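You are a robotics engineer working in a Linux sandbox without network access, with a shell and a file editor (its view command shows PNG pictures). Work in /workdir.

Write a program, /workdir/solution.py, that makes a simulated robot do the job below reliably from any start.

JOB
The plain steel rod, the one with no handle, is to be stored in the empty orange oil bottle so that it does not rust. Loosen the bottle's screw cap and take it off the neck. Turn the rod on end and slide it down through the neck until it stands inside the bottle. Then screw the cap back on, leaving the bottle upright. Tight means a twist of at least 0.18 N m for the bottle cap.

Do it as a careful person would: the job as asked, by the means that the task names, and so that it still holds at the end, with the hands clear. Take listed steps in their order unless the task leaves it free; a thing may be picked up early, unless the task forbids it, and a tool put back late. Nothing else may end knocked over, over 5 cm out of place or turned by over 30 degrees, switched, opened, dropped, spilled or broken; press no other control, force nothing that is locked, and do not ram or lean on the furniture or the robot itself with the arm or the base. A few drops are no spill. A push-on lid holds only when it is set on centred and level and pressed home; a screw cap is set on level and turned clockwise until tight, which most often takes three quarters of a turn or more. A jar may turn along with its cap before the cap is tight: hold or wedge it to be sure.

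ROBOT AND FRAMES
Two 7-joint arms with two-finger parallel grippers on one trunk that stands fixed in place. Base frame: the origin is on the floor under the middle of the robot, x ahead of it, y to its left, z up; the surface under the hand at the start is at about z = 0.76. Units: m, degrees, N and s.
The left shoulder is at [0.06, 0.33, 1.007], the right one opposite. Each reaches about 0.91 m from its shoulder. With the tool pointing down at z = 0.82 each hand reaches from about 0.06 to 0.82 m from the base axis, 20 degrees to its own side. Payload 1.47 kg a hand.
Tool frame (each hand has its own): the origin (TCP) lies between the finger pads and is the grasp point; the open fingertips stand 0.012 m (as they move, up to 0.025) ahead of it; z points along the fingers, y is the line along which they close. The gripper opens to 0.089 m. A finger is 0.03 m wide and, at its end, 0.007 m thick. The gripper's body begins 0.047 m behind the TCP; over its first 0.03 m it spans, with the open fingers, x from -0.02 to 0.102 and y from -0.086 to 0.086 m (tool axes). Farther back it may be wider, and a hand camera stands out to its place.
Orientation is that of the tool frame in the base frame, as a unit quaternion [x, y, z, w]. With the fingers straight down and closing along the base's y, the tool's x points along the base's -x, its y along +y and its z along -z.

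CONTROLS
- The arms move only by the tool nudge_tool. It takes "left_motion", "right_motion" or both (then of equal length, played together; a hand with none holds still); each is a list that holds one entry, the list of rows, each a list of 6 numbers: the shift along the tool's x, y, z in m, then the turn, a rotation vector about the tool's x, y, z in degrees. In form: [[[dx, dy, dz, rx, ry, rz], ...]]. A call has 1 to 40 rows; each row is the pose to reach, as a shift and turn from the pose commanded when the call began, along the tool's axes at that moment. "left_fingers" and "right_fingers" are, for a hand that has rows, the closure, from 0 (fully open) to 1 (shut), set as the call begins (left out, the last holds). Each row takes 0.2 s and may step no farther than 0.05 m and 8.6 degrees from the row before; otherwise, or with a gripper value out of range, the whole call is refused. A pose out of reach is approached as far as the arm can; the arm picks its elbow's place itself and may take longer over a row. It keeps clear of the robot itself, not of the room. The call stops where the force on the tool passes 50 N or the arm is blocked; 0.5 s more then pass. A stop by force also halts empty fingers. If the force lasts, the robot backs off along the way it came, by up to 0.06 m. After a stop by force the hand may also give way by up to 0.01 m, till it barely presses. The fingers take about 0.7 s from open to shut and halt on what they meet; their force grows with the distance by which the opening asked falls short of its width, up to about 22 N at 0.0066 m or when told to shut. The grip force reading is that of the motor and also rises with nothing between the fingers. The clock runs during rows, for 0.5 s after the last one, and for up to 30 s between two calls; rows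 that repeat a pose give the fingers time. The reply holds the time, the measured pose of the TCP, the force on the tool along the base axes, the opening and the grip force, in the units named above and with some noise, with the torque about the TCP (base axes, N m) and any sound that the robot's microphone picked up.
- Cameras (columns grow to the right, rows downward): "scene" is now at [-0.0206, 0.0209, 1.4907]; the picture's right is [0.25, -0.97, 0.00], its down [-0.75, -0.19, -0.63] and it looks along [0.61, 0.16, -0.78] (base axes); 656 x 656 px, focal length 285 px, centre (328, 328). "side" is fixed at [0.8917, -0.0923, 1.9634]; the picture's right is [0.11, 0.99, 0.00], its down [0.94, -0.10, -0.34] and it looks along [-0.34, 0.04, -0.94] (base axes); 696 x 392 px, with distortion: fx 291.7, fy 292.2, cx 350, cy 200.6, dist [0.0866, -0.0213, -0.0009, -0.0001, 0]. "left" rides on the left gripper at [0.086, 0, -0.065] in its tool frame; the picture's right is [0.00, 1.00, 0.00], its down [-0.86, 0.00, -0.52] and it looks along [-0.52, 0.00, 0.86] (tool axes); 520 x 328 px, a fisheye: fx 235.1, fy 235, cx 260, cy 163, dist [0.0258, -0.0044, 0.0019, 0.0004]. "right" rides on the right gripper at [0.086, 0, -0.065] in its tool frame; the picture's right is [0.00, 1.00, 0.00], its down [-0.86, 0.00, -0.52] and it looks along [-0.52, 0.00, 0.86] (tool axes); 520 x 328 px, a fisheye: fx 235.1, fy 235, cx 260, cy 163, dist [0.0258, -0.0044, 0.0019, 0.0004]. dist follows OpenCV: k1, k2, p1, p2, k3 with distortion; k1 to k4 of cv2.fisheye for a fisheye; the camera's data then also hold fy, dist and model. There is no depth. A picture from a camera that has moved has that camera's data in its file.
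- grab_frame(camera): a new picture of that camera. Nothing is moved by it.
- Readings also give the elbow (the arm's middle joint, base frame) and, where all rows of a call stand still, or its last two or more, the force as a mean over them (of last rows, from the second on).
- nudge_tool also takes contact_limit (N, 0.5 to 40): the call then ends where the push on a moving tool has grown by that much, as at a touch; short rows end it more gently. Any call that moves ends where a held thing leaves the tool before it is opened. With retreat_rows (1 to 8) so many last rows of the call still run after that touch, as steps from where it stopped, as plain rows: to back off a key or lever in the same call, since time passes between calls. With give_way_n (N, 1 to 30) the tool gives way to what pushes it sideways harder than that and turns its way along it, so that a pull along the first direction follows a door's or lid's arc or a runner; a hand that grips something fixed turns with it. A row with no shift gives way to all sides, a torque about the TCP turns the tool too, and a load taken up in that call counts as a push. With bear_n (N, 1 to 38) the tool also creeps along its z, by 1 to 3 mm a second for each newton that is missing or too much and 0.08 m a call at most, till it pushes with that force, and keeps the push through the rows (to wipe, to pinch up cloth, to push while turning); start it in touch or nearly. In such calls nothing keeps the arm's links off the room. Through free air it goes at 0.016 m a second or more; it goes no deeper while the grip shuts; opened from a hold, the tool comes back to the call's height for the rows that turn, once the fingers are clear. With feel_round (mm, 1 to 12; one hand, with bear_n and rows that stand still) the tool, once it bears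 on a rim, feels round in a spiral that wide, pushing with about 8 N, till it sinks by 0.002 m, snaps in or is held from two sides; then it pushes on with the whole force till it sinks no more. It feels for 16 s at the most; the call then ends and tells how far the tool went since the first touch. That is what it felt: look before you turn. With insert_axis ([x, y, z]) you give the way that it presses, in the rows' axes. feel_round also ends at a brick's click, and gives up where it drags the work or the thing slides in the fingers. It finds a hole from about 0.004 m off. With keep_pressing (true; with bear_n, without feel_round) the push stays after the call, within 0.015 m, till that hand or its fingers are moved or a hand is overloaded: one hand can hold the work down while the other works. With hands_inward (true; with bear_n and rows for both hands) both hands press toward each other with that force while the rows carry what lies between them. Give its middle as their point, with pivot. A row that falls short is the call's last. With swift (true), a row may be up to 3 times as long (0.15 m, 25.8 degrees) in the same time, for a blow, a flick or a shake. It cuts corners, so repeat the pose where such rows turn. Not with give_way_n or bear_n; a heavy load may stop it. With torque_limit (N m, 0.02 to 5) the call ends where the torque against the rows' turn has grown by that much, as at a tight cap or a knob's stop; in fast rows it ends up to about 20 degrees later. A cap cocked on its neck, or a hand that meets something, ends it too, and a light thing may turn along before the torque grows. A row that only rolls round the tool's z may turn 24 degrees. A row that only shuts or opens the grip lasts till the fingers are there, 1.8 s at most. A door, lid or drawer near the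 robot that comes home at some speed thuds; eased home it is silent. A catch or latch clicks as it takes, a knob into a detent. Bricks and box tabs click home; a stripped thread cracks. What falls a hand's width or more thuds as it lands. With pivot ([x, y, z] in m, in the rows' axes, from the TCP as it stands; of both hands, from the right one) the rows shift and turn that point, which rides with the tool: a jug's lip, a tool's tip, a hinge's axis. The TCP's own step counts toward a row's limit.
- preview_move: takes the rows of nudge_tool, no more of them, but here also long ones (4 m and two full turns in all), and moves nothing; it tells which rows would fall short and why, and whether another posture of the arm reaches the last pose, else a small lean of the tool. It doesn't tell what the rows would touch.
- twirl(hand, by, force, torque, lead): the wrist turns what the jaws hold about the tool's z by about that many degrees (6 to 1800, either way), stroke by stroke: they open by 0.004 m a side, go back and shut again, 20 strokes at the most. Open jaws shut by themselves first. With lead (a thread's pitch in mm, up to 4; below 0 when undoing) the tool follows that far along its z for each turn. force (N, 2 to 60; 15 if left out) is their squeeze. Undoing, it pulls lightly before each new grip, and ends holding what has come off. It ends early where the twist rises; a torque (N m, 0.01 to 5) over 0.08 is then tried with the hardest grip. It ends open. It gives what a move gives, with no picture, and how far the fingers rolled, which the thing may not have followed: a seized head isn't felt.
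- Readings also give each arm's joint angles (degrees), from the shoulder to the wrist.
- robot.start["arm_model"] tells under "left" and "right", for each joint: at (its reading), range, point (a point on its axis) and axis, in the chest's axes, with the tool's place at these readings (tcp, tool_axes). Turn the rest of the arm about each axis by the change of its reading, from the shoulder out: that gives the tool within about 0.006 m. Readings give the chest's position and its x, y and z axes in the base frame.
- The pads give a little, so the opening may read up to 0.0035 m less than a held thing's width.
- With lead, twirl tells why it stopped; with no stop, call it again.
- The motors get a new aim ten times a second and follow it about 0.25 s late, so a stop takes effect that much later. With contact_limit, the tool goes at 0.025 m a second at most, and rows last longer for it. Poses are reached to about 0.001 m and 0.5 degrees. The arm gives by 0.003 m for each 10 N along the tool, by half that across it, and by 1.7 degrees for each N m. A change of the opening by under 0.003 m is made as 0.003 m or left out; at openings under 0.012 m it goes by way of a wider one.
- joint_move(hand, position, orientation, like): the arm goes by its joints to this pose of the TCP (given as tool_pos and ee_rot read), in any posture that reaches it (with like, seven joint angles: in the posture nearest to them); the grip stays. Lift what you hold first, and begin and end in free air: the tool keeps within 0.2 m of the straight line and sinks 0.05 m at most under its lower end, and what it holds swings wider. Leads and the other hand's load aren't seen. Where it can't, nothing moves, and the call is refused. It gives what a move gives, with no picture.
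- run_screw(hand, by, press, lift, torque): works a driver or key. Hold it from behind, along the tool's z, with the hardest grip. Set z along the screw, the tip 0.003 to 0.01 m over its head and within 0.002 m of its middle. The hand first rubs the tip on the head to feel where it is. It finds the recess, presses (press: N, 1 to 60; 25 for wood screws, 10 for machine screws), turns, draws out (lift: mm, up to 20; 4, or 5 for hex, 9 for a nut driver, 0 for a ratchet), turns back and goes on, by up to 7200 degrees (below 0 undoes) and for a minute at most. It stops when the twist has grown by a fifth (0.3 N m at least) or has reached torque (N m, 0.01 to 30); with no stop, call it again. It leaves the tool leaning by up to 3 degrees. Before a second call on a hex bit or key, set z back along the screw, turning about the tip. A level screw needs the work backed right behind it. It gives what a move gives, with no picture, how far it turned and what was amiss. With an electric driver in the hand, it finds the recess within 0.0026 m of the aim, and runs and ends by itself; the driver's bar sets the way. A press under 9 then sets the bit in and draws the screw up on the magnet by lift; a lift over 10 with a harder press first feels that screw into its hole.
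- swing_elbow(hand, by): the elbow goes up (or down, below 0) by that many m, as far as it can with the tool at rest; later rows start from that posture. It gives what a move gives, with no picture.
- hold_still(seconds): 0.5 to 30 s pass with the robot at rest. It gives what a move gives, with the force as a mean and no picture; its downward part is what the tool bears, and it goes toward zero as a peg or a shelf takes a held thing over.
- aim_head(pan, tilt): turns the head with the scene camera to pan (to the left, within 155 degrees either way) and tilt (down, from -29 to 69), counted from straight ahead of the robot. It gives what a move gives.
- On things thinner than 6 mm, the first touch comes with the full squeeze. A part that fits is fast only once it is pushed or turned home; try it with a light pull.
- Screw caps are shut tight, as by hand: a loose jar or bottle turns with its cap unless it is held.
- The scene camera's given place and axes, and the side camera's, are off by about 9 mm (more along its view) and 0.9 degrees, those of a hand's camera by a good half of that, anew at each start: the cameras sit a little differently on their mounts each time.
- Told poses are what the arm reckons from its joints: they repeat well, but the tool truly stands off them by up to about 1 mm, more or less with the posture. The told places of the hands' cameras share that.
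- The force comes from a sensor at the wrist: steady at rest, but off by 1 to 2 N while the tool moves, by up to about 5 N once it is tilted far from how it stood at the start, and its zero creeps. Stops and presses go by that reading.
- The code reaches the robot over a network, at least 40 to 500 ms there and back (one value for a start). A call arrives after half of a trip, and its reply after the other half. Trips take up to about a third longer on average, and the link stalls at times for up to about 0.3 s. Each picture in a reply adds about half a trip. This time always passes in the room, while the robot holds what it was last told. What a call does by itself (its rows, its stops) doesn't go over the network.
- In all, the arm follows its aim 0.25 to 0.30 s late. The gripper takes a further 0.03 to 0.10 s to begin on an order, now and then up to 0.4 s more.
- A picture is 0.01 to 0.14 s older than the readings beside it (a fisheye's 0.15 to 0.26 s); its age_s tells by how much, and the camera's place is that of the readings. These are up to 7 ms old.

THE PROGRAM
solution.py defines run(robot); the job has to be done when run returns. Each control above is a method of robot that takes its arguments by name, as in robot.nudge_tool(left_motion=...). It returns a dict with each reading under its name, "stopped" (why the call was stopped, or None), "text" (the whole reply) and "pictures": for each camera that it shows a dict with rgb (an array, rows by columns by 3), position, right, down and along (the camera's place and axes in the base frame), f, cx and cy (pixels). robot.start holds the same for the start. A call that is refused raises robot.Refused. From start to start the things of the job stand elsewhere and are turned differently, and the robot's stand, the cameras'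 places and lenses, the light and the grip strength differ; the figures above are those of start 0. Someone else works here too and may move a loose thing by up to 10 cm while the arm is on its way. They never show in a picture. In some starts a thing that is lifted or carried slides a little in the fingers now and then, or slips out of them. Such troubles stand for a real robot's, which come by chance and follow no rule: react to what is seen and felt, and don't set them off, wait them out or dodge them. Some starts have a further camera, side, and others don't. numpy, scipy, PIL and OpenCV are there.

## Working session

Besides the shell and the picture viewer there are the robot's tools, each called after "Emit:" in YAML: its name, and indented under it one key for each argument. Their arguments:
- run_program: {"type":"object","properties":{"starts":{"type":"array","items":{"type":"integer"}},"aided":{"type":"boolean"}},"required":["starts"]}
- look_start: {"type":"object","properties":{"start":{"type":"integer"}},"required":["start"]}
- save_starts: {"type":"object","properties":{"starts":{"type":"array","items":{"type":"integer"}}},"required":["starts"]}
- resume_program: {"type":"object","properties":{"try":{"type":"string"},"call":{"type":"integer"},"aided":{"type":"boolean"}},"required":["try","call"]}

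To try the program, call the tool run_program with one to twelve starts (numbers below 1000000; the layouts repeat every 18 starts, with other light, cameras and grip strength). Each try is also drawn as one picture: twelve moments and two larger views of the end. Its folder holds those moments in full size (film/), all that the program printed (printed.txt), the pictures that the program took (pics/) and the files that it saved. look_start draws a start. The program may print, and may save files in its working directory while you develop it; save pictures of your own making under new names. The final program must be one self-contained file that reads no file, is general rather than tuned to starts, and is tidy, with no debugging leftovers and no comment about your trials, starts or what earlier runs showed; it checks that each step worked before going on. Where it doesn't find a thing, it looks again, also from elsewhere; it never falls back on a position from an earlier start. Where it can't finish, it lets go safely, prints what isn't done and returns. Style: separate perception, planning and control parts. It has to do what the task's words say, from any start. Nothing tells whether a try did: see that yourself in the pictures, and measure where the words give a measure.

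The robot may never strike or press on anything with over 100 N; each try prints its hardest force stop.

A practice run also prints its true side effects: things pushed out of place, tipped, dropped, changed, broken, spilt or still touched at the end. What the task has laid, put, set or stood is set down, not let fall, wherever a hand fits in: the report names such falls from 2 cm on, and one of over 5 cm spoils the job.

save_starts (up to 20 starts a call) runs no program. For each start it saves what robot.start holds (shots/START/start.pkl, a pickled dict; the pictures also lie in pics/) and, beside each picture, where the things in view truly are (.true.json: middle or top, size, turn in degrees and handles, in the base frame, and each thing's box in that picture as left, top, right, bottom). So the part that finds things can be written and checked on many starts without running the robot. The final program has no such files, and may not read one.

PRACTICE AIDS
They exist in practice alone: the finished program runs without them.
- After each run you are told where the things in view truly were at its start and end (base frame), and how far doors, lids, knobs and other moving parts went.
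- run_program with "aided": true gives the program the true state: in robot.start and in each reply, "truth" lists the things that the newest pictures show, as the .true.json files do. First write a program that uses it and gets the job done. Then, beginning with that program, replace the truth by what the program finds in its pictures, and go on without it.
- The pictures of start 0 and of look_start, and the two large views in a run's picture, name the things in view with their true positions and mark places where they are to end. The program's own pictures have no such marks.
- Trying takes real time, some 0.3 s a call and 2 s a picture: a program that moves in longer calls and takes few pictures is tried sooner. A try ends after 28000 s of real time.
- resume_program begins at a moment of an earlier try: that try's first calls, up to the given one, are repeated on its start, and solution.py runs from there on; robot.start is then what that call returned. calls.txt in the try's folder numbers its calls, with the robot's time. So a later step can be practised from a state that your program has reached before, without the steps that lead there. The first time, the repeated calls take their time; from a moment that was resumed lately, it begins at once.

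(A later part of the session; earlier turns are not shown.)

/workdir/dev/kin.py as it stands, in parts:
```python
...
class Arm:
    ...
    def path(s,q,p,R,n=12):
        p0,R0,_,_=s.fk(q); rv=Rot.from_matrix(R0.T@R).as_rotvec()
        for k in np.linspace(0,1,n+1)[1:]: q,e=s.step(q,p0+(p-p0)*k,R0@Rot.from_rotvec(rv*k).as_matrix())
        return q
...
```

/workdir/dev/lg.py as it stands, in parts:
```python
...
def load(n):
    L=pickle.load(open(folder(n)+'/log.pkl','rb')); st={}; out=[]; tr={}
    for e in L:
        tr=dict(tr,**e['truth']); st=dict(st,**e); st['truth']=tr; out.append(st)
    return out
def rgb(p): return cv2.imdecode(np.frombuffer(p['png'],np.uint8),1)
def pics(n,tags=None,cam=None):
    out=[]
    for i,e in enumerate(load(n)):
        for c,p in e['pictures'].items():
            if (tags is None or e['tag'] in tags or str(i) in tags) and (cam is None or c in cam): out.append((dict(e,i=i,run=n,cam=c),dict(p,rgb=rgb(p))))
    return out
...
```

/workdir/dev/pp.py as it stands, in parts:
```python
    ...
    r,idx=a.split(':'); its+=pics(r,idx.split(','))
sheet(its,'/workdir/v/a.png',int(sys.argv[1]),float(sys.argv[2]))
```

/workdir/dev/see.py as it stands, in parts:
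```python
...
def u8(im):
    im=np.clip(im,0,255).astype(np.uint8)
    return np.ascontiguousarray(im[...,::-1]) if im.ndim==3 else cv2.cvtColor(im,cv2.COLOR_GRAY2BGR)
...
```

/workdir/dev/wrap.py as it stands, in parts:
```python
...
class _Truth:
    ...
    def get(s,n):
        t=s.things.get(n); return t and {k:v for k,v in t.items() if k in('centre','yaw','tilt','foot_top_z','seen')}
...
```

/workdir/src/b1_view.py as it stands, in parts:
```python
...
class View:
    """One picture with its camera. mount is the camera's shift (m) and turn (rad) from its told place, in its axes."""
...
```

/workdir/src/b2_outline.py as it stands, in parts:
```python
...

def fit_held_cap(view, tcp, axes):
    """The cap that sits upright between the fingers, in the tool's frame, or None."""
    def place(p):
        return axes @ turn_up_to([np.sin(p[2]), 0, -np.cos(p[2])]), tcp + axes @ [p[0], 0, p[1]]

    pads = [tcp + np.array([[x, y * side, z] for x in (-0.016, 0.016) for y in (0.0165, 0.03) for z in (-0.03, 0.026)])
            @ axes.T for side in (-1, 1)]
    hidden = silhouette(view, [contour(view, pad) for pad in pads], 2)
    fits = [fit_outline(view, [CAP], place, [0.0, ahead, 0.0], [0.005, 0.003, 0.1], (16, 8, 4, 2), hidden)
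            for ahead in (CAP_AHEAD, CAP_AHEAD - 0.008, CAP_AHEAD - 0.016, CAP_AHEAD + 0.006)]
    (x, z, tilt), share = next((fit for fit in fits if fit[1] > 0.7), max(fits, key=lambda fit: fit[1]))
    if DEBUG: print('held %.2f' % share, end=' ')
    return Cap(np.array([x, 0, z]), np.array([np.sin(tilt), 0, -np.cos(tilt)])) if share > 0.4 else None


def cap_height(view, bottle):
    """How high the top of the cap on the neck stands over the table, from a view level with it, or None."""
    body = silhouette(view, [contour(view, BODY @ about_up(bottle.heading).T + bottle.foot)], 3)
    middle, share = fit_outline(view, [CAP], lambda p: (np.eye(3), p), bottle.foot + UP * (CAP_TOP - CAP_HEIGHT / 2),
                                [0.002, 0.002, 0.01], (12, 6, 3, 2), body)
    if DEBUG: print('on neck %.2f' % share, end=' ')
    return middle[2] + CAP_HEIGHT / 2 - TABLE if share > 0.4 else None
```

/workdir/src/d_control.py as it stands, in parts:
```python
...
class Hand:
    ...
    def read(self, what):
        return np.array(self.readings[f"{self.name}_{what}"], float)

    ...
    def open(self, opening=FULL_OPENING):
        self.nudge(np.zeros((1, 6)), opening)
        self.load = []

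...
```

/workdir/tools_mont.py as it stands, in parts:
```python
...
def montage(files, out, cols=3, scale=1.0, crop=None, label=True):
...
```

```bash
cd /workdir; sed -n '/store_rod/,$p' runs/020_start15/log.txt | grep -v "refind_bottle\|#[0-9]* [a-z_]*$" | cut -c1-330 | head -80; cat > /tmp/d.py <<'E'
import sys; sys.path.insert(0,'/workdir/dev')
from see import *
L=load('20_15'); last=None
for i,e in enumerate(L):
    t=e['truth'].get('steel rod')
    if t and i>200:
        k=(t['centre'],t['tilt'])
        if k!=last: print(i,e['call'],e['tag'],round(e['t']),k,t['yaw'],np.round(e['right_tool_pos'],3),e['right_contact_force'])
        last=k
E
python3 /tmp/d.py
```

```text
[210]      #94 align: [ 0.0033 -0.0013  0.0016  0.0022  0.0162 -0.0061] | align 1.00 
[216]      #98 find_rod: at [[0.455, -0.275], [0.425, -0.105]] err along -1.1 across 0.9 turn 0.0 | score 1.00 ends 1.77 widths 10.5 12.3 
[216]      #98 best_rod_end: 0 | 
[232]      #102 find_rod: at [[0.454, -0.276], [0.426, -0.105]] err along -1.1 across 0.9 turn -0.8 | score 0.98 ends 1.72 widths 9.4 10.7 
[237]      #105 find_rod: NONE | score 0.24 
[254]      #111 find_rod: at [[0.555, -0.305], [0.505, -0.139]] err along 0.5 across 2.2 turn -0.2 | score 1.00 ends 1.90 widths 11.2 13.6 
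[254]      #111 best_rod_end: 0 | 
[270]      #115 find_rod: at [[0.556, -0.305], [0.507, -0.139]] err along 0.3 across 0.4 turn -0.5 | score 1.00 ends 1.71 widths 9.1 10.9 
[274]      #118 find_rod: at [[0.508, -0.141], [0.555, -0.307]] err along -1.7 across 1.0 turn 179.0 | score 0.98 ends 1.39 widths 8.9 8.9 
[278]      feel right True short by [-0.1 -0.4 18.6] [-0.8 -0.9  1.1]
[278] FAIL in take_rod a finger met something on its way round the rod | cap {'centre': [0.43, 0.217, 0.77], 'yaw': -99.0, 'tilt': 0, 'foot_top_z': [0.76, 0.78], 'seen': 262.8} rod {'centre': [0.532, -0.222, 0.765], 'yaw': 107.0, 'tilt': 1, 'foot_top_z': [0.759, 0.771], 'seen': 278.1}
[316]      #138 align: [ 0.0025 -0.0012  0.0014  0.002   0.0176 -0.0044] | align 1.00 
[322]      #142 find_rod: at [[0.555, -0.306], [0.506, -0.14]] err along -0.2 across 1.7 turn -0.5 | score 1.00 ends 1.69 widths 10.0 12.6 
[322]      #142 best_rod_end: 1 | 
[330]      #145 find_rod: at [[0.555, -0.306], [0.507, -0.139]] err along -0.2 across 0.9 turn -0.8 | score 1.00 ends 1.71 widths 9.3 11.5 
[335]      #148 find_rod: at [[0.508, -0.141], [0.557, -0.306]] err along -1.5 across 0.2 turn 179.5 | score 0.99 ends 1.98 widths 11.3 10.6 
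[340]      feel right True short by [ 0.8 -1.   3.6] [ 0.3 -0.8  0. ]
[343]      shut right 0.0073 27.8
[345]    reply nudge_tool ['stopped in row 6 (right hand): the held thing left the tool; the commanded pose is now the measured ']
[345] FAIL in take_rod what the right hand held has slipped out | cap {'centre': [0.43, 0.217, 0.77], 'yaw': -99.0, 'tilt': 0, 'foot_top_z': [0.76, 0.78], 'seen': 344.6} rod {'centre': [0.532, -0.222, 0.765], 'yaw': 106.0, 'tilt': 1, 'foot_top_z': [0.759, 0.771], 'seen': 344.6}
[375]      #168 align: [ 0.0022 -0.0014  0.0017  0.0017  0.0185 -0.004 ] | align 1.00 
[382]      #173 find_rod: at [[0.554, -0.304], [0.506, -0.138]] err along 1.3 across 1.9 turn 0.0 | score 1.00 ends 1.64 widths 10.5 13.0 
[382]      #173 best_rod_end: 1 | 
[390]      #176 find_rod: at [[0.554, -0.306], [0.507, -0.139]] err along -0.2 across 1.2 turn -0.2 | score 1.00 ends 1.65 widths 8.9 11.5 
[395]      #179 find_rod: at [[0.508, -0.14], [0.555, -0.306]] err along -0.9 across 0.5 turn 179.8 | score 0.99 ends 1.93 widths 11.3 10.6 
[400]      feel right True short by [0.4 0.2 3.6] [ 0.1 -0.2 -0.2]
[402]      shut right 0.0075 28.1
[405]      #183 plan_route: margin 0.71 len 0.54 [[0.51, -0.14, 0.85, 105.85, 89.84], [0.48, -0.16, 0.83, 105.85, 89.84], [0.42, -0.06, 1.18, 116.27, 4.27], [0.4, 0.01, 1.18, 120.0, 0.0]] | 
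[410]    reply nudge_tool ['heard: thud', 'stopped in row 20 (right hand): the held thing left the tool; the commanded pose is now the measured']
[410] FAIL in store_rod what the right hand held has slipped out | cap {'centre': [0.43, 0.217, 0.77], 'yaw': -99.0, 'tilt': 0, 'foot_top_z': [0.76, 0.78], 'seen': 410.5} rod {'centre': [0.456, -0.087, 0.765], 'yaw': 99.0, 'tilt': 1, 'foot_top_z': [0.759, 0.771], 'seen': 410.5}
[441]      #201 align: [ 0.0013 -0.0019  0.0019  0.0012  0.0197 -0.0028] | align 1.00 
[448]      #205 find_rod: at [[0.472, -0.196], [0.444, -0.025]] err along -23.3 across 1.6 turn 0.2 | score 0.92 ends 1.19 widths 10.5 12.2 
[448]      #205 best_rod_end: 0 | 
[464]      #209 find_rod: at [[0.469, -0.174], [0.442, -0.004]] err along -2.0 across 0.8 turn 0.2 | score 0.85 ends 1.62 widths 8.2 10.8 
[470]      #213 find_rod: at [[0.468, -0.172], [0.439, -0.001]] err along 0.8 across 2.5 turn 0.5 | score 0.74 ends 1.56 widths 7.8 13.0 
[475]      feel right True short by [0.7 0.4 2.8] [-0.2 -0.5 -0.1]
[477]      shut right 0.01 28.0
[480]      #217 plan_route: margin 0.28 len 1.23 [[0.47, -0.17, 0.84, -80.51, 90.01], [0.47, -0.17, 1.18, -80.51, 90.01], [0.38, 0.01, 1.18, 75.0, 0.0], [0.38, 0.01, 1.18, 75.0, 0.0]] | 
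[501]      #221 find_hanging_rod: (([0.3865, 0.0279, 1.1791]), ([ 0.0056,  0.0211, -0.9998])) | hang 0.86 
[503]      #223 find_hanging_rod: (([0.3854, 0.0257, 1.1789]), ([ 0.0056,  0.0211, -0.9998])) | hang 0.88 
[512]      feel right False short by [ 0.  -0.4  0.6] [ 4.   3.9 -5.7]
[522]      feel right False short by [ 0.6  0.2 -0.4] [ 3.8  4.4 -5.9]
[525]      #230 plan_route: margin 0.02 len 0.76 [[0.36, -0.07, 1.02, 74.95, 0.11], [0.42, -0.02, 1.08, 74.95, 0.11], [0.42, -0.12, 1.14, 74.95, 70.71], [0.38, -0.42, 1.09, 74.95, 90.0]] | 
[546]      #236 find_mouth: err [-0.2 -0.4] | rim 0.90 dr -0.19 hollow 0.37 
[552]      #239 find_cap: at [0.43  0.216 0.77 ] top [0. 0. 1.] err [-0.3 -0.9  0.2] tilt 0 | fits [1.05 0.3  0.19 0.25 0.47 0.47 0.42] hollow 1.01 
[554]      #240 turn_for_hold: 0.0 | 
[573]      shut right 0.074 27.5
[578]      #254 find_cap: at [0.43  0.216 0.77 ] top [0. 0. 1.] err [-0.4 -1.1 -0.3] tilt 0 | fits [1.02 0.51 0.28 0.24 0.3  0.45 0.47] hollow 1.02 
[584]      feel left False short by [-0.2  0.6  0.4] [ 0.4 -0.4  0. ]
[586]      shut left 0.0345 27.5
[588]      #259 plan_route: margin 0.59 len 0.40 [[0.43, 0.22, 0.83, -29.8, 90.03], [0.43, 0.22, 1.04, -29.8, 90.03], [0.39, 0.03, 1.04, -60.0, 90.0], [0.39, 0.03, 1.04, -60.0, 90.0]] | 
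[597]      #263 fit_held_cap: Cap(middle=([-0.0008,  0.    ,  0.0194]), top=([ 0.1778,  0.    , -0.9841])) | held 0.69 
[597]      #263 find_mouth: err [-0.9 -0.4] | rim 0.92 dr 0.01 hollow 0.49 
[597] FAIL in seat_cap the cap sits askew in the fingers | cap {'centre': [0.389, 0.03, 1.023], 'yaw': -129.0, 'tilt': 0, 'foot_top_z': [1.013, 1.033], 'seen': 597.3} rod {'centre': [0.383, 0.019, 0.85], 'yaw': 75.0, 'tilt': 100, 'foot_top_z': [0.764, 0.936], 'seen': 597.3}
[603]      #266 parking_spot: [0.43   0.2185 0.76  ] | 
[603]      #266 plan_route: margin 0.49 len 0.32 [[0.39, 0.03, 1.07, -60.1, 89.7], [0.42, 0.1, 1.03, -44.36, 89.76], [0.43, 0.19, 0.86, -30.0, 89.79], [0.43, 0.22, 0.83, -30.0, 90.0]] | 
[615]      feel left True short by [0.8 0.4 5.7] [ 0.1 -0.3  0.6]
[645]      #284 find_mouth: err [-1.1 -0.4] | rim 0.96 dr -0.16 hollow 0.38 
[652]      #288 find_cap: at [0.431 0.218 0.77 ] top [0. 0. 1.] err [-0.2 -0.5  0. ] tilt 0 | fits [1.03 0.27 0.26 0.3  0.45 0.47 0.42] hollow 1.01 
[654]      #289 turn_for_hold: 0.0 | 
[672]      shut right 0.074 28.5
[679]      #303 find_cap: at [0.431 0.218 0.77 ] top [0. 0. 1.] err [-0.1 -0.9 -0.3] tilt 0 | fits [1.05 0.54 0.53 0.27 0.21 0.23 0.48] hollow 0.96 
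[685]      feel left False short by [-0.4  0.7  0.5] [ 0.1 -0.2  0.3]
[687]      shut left 0.0345 27.8
[689]      #308 plan_route: margin 0.60 len 0.41 [[0.43, 0.22, 0.83, 0.11, 89.54], [0.43, 0.22, 1.04, 0.11, 89.54], [0.39, 0.03, 1.04, 0.0, 90.0], [0.39, 0.03, 1.04, 0.0, 90.0]] | 
[698]      #312 fit_held_cap: Cap(middle=([0.0008, 0.    , 0.0176]), top=([ 0.1063,  0.    , -0.9943])) | held 0.74 
[698]      #312 find_mouth: err [ 0.  -0.1] | rim 0.92 dr -0.05 hollow 0.40 
[705]      feel left True short by [-0.3  0.2  2.2] [ 0.9 -0.5  0.2]
[709]      #317 plan_route: margin 0.38 len 0.60 [[0.39, 0.03, 1.06, 0.0, 90.11], [0.39, 0.03, 1.02, 120.0, 90.0]] | 
[730]      feel left False short by [ 0.5  0.8 -0.5] [ 0.4 -0.4 -0.1]
[732]      shut left 0.0345 27.8
[738]       nudge_tool  None [ 0.389   0.0294  0.9794 10.0982 89.6575] [-0.12  0.12  0.05] [1.  1.  4.5]
[744]       nudge_tool  None [  0.3886   0.0284   0.9782 -99.9783  90.1755] [-0.07  0.18  0.05] [-0.8 -1.2  6.7]
[747]       nudge_tool  stopped in row 10 (left hand): the torque grew by the amount asked; the commanded pose is now the measured one [   0.3882    0.0285    0.9777 -138.3116   90.2141] [ 0.    0.04 -0.03] [-0.4  0.9  0.6]
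[759]       twirl ['fingers rolled: 1.0', 'strokes: 2', 'stopped: the twist at the wrist rose to the torque asked for'] the twist at the wrist rose to the torque asked for [   0.3886    0.0282    0.9777 -147.6999   90.2203] [0.05 0.04 0.  ] [ 0.4 -0.2  0. ]
[764]      #332 cap_height: 0.21481489893956585 | on neck 0.80 
201 grab_frame watch_neck 441 ([0.456, -0.087, 0.765], 1) 99.0 [ 0.38 -0.42  1.09] [0.0, -0.9, -0.6]
217 nudge_tool take_rod 480 ([0.456, -0.087, 0.824], 1) 100.0 [ 0.469 -0.17   0.844] [0.0, -0.2, -1.2]
218 nudge_tool store_rod 487 ([0.43, -0.081, 1.148], 8) 113.0 [ 0.46  -0.155  1.179] [0.1, -0.7, -0.7]
219 nudge_tool store_rod 494 ([0.383, -0.076, 1.102], 49) -176.0 [ 0.422 -0.074  1.178] [-1.0, 0.8, -3.0]
220 nudge_tool store_rod 501 ([0.386, 0.029, 1.093], 91) 81.0 [0.381 0.009 1.179] [3.3, 4.1, -5.9]
222 nudge_tool aim_rod 503 ([0.385, 0.027, 1.093], 91) 80.0 [0.38  0.006 1.179] [3.1, 4.0, -5.6]
225 nudge_tool lower_rod 512 ([0.386, 0.028, 1.025], 91) 80.0 [0.381 0.007 1.111] [4.0, 3.9, -5.7]
227 nudge_tool lower_rod 517 ([0.386, 0.03, 0.963], 91) 80.0 [0.381 0.009 1.049] [3.6, 4.0, -6.3]
228 nudge_tool lower_rod 522 ([0.387, 0.031, 0.901], 91) 81.0 [0.382 0.011 0.987] [3.8, 4.4, -5.9]
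229 nudge_tool lower_rod 523 ([0.383, 0.018, 0.85], 100) 75.0 [0.382 0.011 0.987] [3.8, 4.5, -5.4]
250 nudge_tool hold_bottle 573 ([0.383, 0.019, 0.85], 100) 75.0 [ 0.385 -0.006  0.886] [4.3, 3.9, -5.2]
253 hold_still take_cap 578 ([0.383, 0.018, 0.85], 100) 75.0 [ 0.385 -0.006  0.886] [4.6, 4.3, -5.2]
255 nudge_tool take_cap 580 ([0.383, 0.019, 0.85], 100) 76.0 [ 0.385 -0.006  0.886] [4.3, 4.5, -5.6]
299 nudge_tool hold_bottle 672 ([0.384, 0.019, 0.85], 100) 79.0 [ 0.386 -0.005  0.885] [3.8, 4.1, -5.2]
314 nudge_tool seat_cap 705 ([0.386, 0.03, 0.832], 130) 71.0 [ 0.386 -0.005  0.885] [3.4, 3.8, -5.3]
324 nudge_tool grip_top 732 ([0.387, 0.03, 0.832], 130) 71.0 [ 0.386 -0.005  0.885] [3.9, 3.6, -5.3]
325 nudge_tool tighten_cap 738 ([0.386, 0.03, 0.832], 130) 71.0 [ 0.386 -0.005  0.885] [3.2, 2.3, -5.2]
326 nudge_tool tighten_cap 744 ([0.387, 0.03, 0.832], 130) 71.0 [ 0.386 -0.005  0.885] [4.2, 5.5, -5.4]
```

```bash
cd /workdir && cat > dev/t_held.py <<'E'
import sys,re; sys.path.insert(0,'/workdir/dev')
import see
from see import *
S=[]
for f in sorted(glob.glob('/workdir/runs/0*/log.txt')):
    d=f.split('/')[-2]; r='%d_%s'%(int(d[:3]),d.split('start')[1]); txt=open(f).read(); m=re.search(r'calibrate: \[(.*?)\]',txt)
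    for k in re.finditer(r'#(\d+) fit_held_cap.*\n.*\n(.*)',txt):
        e,p=pics(r,[k[1]],['left'])[0]
        if 'bottle cap' in e['truth']: S.append((r,e,View(p,np.array(m[1].split(),float)),k[2][:70]))
def ev(f,show=True):
    R=[]
    for r,e,v,nx in S:
        ax=Rotation.from_quat(e['left_ee_rot']).as_matrix(); t=(np.array(e['truth']['bottle cap']['centre'])-e['left_tool_pos'])@ax
        c=f(v,np.array(e['left_tool_pos']),ax); R.append([*(1000*(c.middle-t)),c.top[0]])
        if show: print(r,e['i'],'true',(1000*t).round(1),'err',np.round(R[-1],2),nx)
    R=np.array(R); print('mean',R.mean(0).round(2),'sd',R.std(0).round(2),'max',np.abs(R).max(0).round(2))
if __name__=='__main__': ev(fit_held_cap)
E
cat > /tmp/d.py <<'E'
import sys; sys.path.insert(0,'/workdir/dev')
from t_held import *
ev(fit_held_cap)
src=open('/workdir/src/b2_outline.py').read(); src=src[src.index('def fit_held_cap'):src.index('def cap_height')]
for sp in('0.03','0.015','0.005'):
    g=dict(see.__dict__); exec(src.replace('0.003, 0.1]','0.003, %s]'%sp),g); print(sp); ev(g['fit_held_cap'],False)
ims=[]
for r,e,v,_ in S:
    ims.append(cv2.resize(u8(v.rgb[165:315,190:330]),None,fx=1.35,fy=1.35))
montage(ims,'/workdir/v/a.png',8)
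E
python3 /tmp/d.py
```

```text
15_0 283 true [-0.2  0.2 16.8] err [ 0.06 -0.19  1.68  0.04] [572]      feel left True short by [-0.2 -0.5 14.3] [ 0.3  0.2 -0.4]
15_2 199 true [-0.1  0.6 17.2] err [ 0.01 -0.56  0.12 -0.04] [453]      feel left True short by [-0.1 -0.4  1.7] [ 0.1 -0.4  0.9]
16_5 183 true [ 0.6 -0.5 17.5] err [0.17 0.52 0.52 0.01] [424]      feel left True short by [-0.  -0.7  2.3] [ 1.2  0.8 -2.1]
16_6 168 true [ 0.2  0.  17.5] err [-0.39 -0.03  1.16  0.01] [419]      feel left True short by [ 0.5 -0.4 13.9] [0.  0.7 0. ]
19_10 172 true [ 1.4  0.1 17. ] err [-1.38 -0.15  1.42  0.01] [386]      feel left True short by [ 0.2 -0.8 14.3] [ 0.9 -0.3 -0.5]
19_8 228 true [-0.5 -0.9 17.6] err [ 1.22  0.88 -0.53 -0.  ] [500]      feel left True short by [-0.2 -0.3  2.4] [ 0.7 -0.4 -0.1]
19_9 160 true [-0.6  0.3  0.8] err [-1.99 -0.3   1.55  0.07] [388] FAIL in seat_cap the cap sits askew in the fingers | cap {'centr
19_9 253 true [-0.5  0.2 12.4] err [-0.98 -0.22  2.02  0.03] [568]      feel left True short by [-0.1 -0.2 10.1] [-0.3  0.3  1.1]
20_11 169 true [-0.   0.1 16.2] err [-0.03 -0.07 -0.06  0.04] [354]      feel left True short by [0.  0.2 2.4] [ 0.1 -0.2  0.4]
20_12 168 true [ 0.2 -0.4 16.8] err [-2.1   0.37  1.33  0.01] [345]      feel left True short by [ 0.2 -0.3 14. ] [0.  0.  0.4]
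20_13 152 true [ 0.  -0.3 18.2] err [-0.73  0.31 -0.04 -0.02] [322]      feel left True short by [0.5 0.  1.8] [ 0.   0.  -0.8]
20_14 168 true [ 0.4  0.  16.9] err [-0.04 -0.01 -0.12 -0.04] [351]      feel left False short by [-0.1 -0.2 -0.3] [1.  0.5 0.3]
20_15 263 true [ 0.7  0.1 17.6] err [-1.38 -0.06  1.96  0.21] [597] FAIL in seat_cap the cap sits askew in the fingers | cap {'centr
20_15 312 true [ 0.4  0.4 17.7] err [ 0.31 -0.37 -0.08  0.11] [705]      feel left True short by [-0.3  0.2  2.2] [ 0.9 -0.5  0.2]
20_16 158 true [-0.6 -0.4 16.5] err [-0.44  0.41  1.62 -0.01] [349]      feel left True short by [ 0.4  0.  13.9] [-0.5 -0.2  0.9]
20_17 311 true [ 1.4 -0.7 16.9] err [-0.98  0.71  0.94 -0.02] [710]      feel left True short by [0.3 0.1 1.6] [0.  0.1 1.1]
mean [-0.54  0.08  0.84  0.03] sd [0.86 0.4  0.83 0.06] max [2.1  0.88 2.02 0.21]
0.03
mean [-0.54  0.08  0.77  0.02] sd [0.9  0.4  0.72 0.04] max [2.04 0.88 1.74 0.1 ]
0.015
mean [-0.4   0.08  0.63  0.01] sd [0.88 0.4  0.8  0.03] max [2.   0.88 1.86 0.09]
0.005
mean [-0.28  0.08  0.49  0.  ] sd [0.86 0.4  0.89 0.  ] max [1.98 0.88 1.94 0.  ]
```

View /workdir/v/a.png

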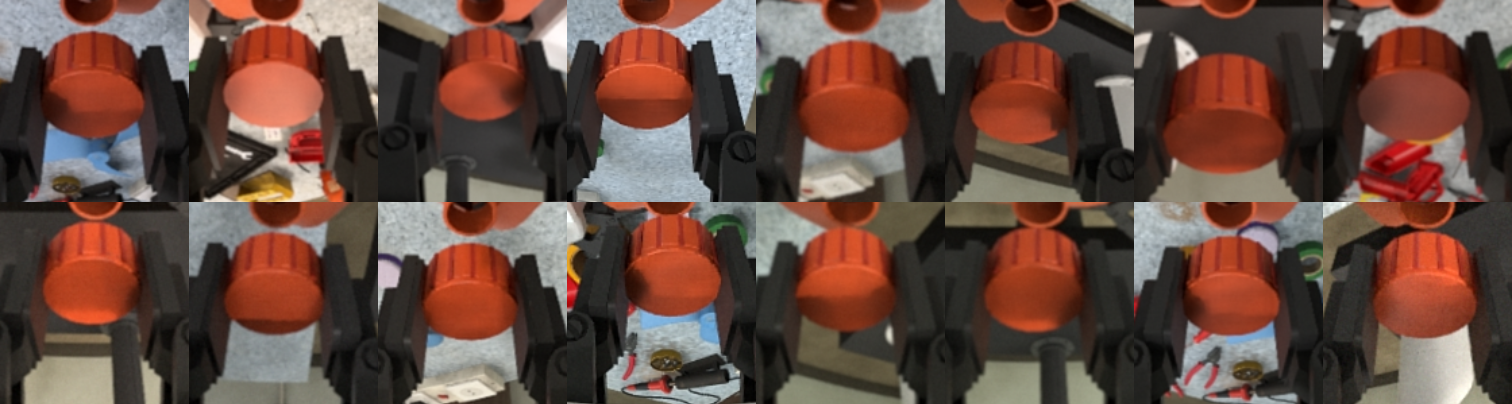

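```bash
cd /workdir && wc -l src/*.py && cat build.sh
```

```text
  144 src/a_head.py
  129 src/b1_view.py
  227 src/b2_outline.py
  106 src/b4_rod.py
   31 src/b5_bench.py
  215 src/c_plan.py
  129 src/c_reach.py
  184 src/d_control.py
  134 src/d_scout.py
  404 src/e_job.py
 1703 total
#!/bin/bash
# build.sh dev [extra.py] | final
cd /workdir
if [ "$1" = final ]; then cat src/*.py | grep -v "if DEBUG" > solution.py
else (cat src/a_head.py; echo "DEBUG=True"; cat src/[b-e]*.py; cat $2 /dev/null; cat dev/wrap.py) > solution.py; fi
python3 -c "import ast;ast.parse(open('/workdir/solution.py').read())" && python3 -c "exec(open('/workdir/solution.py').read())" && wc -l solution.py
```

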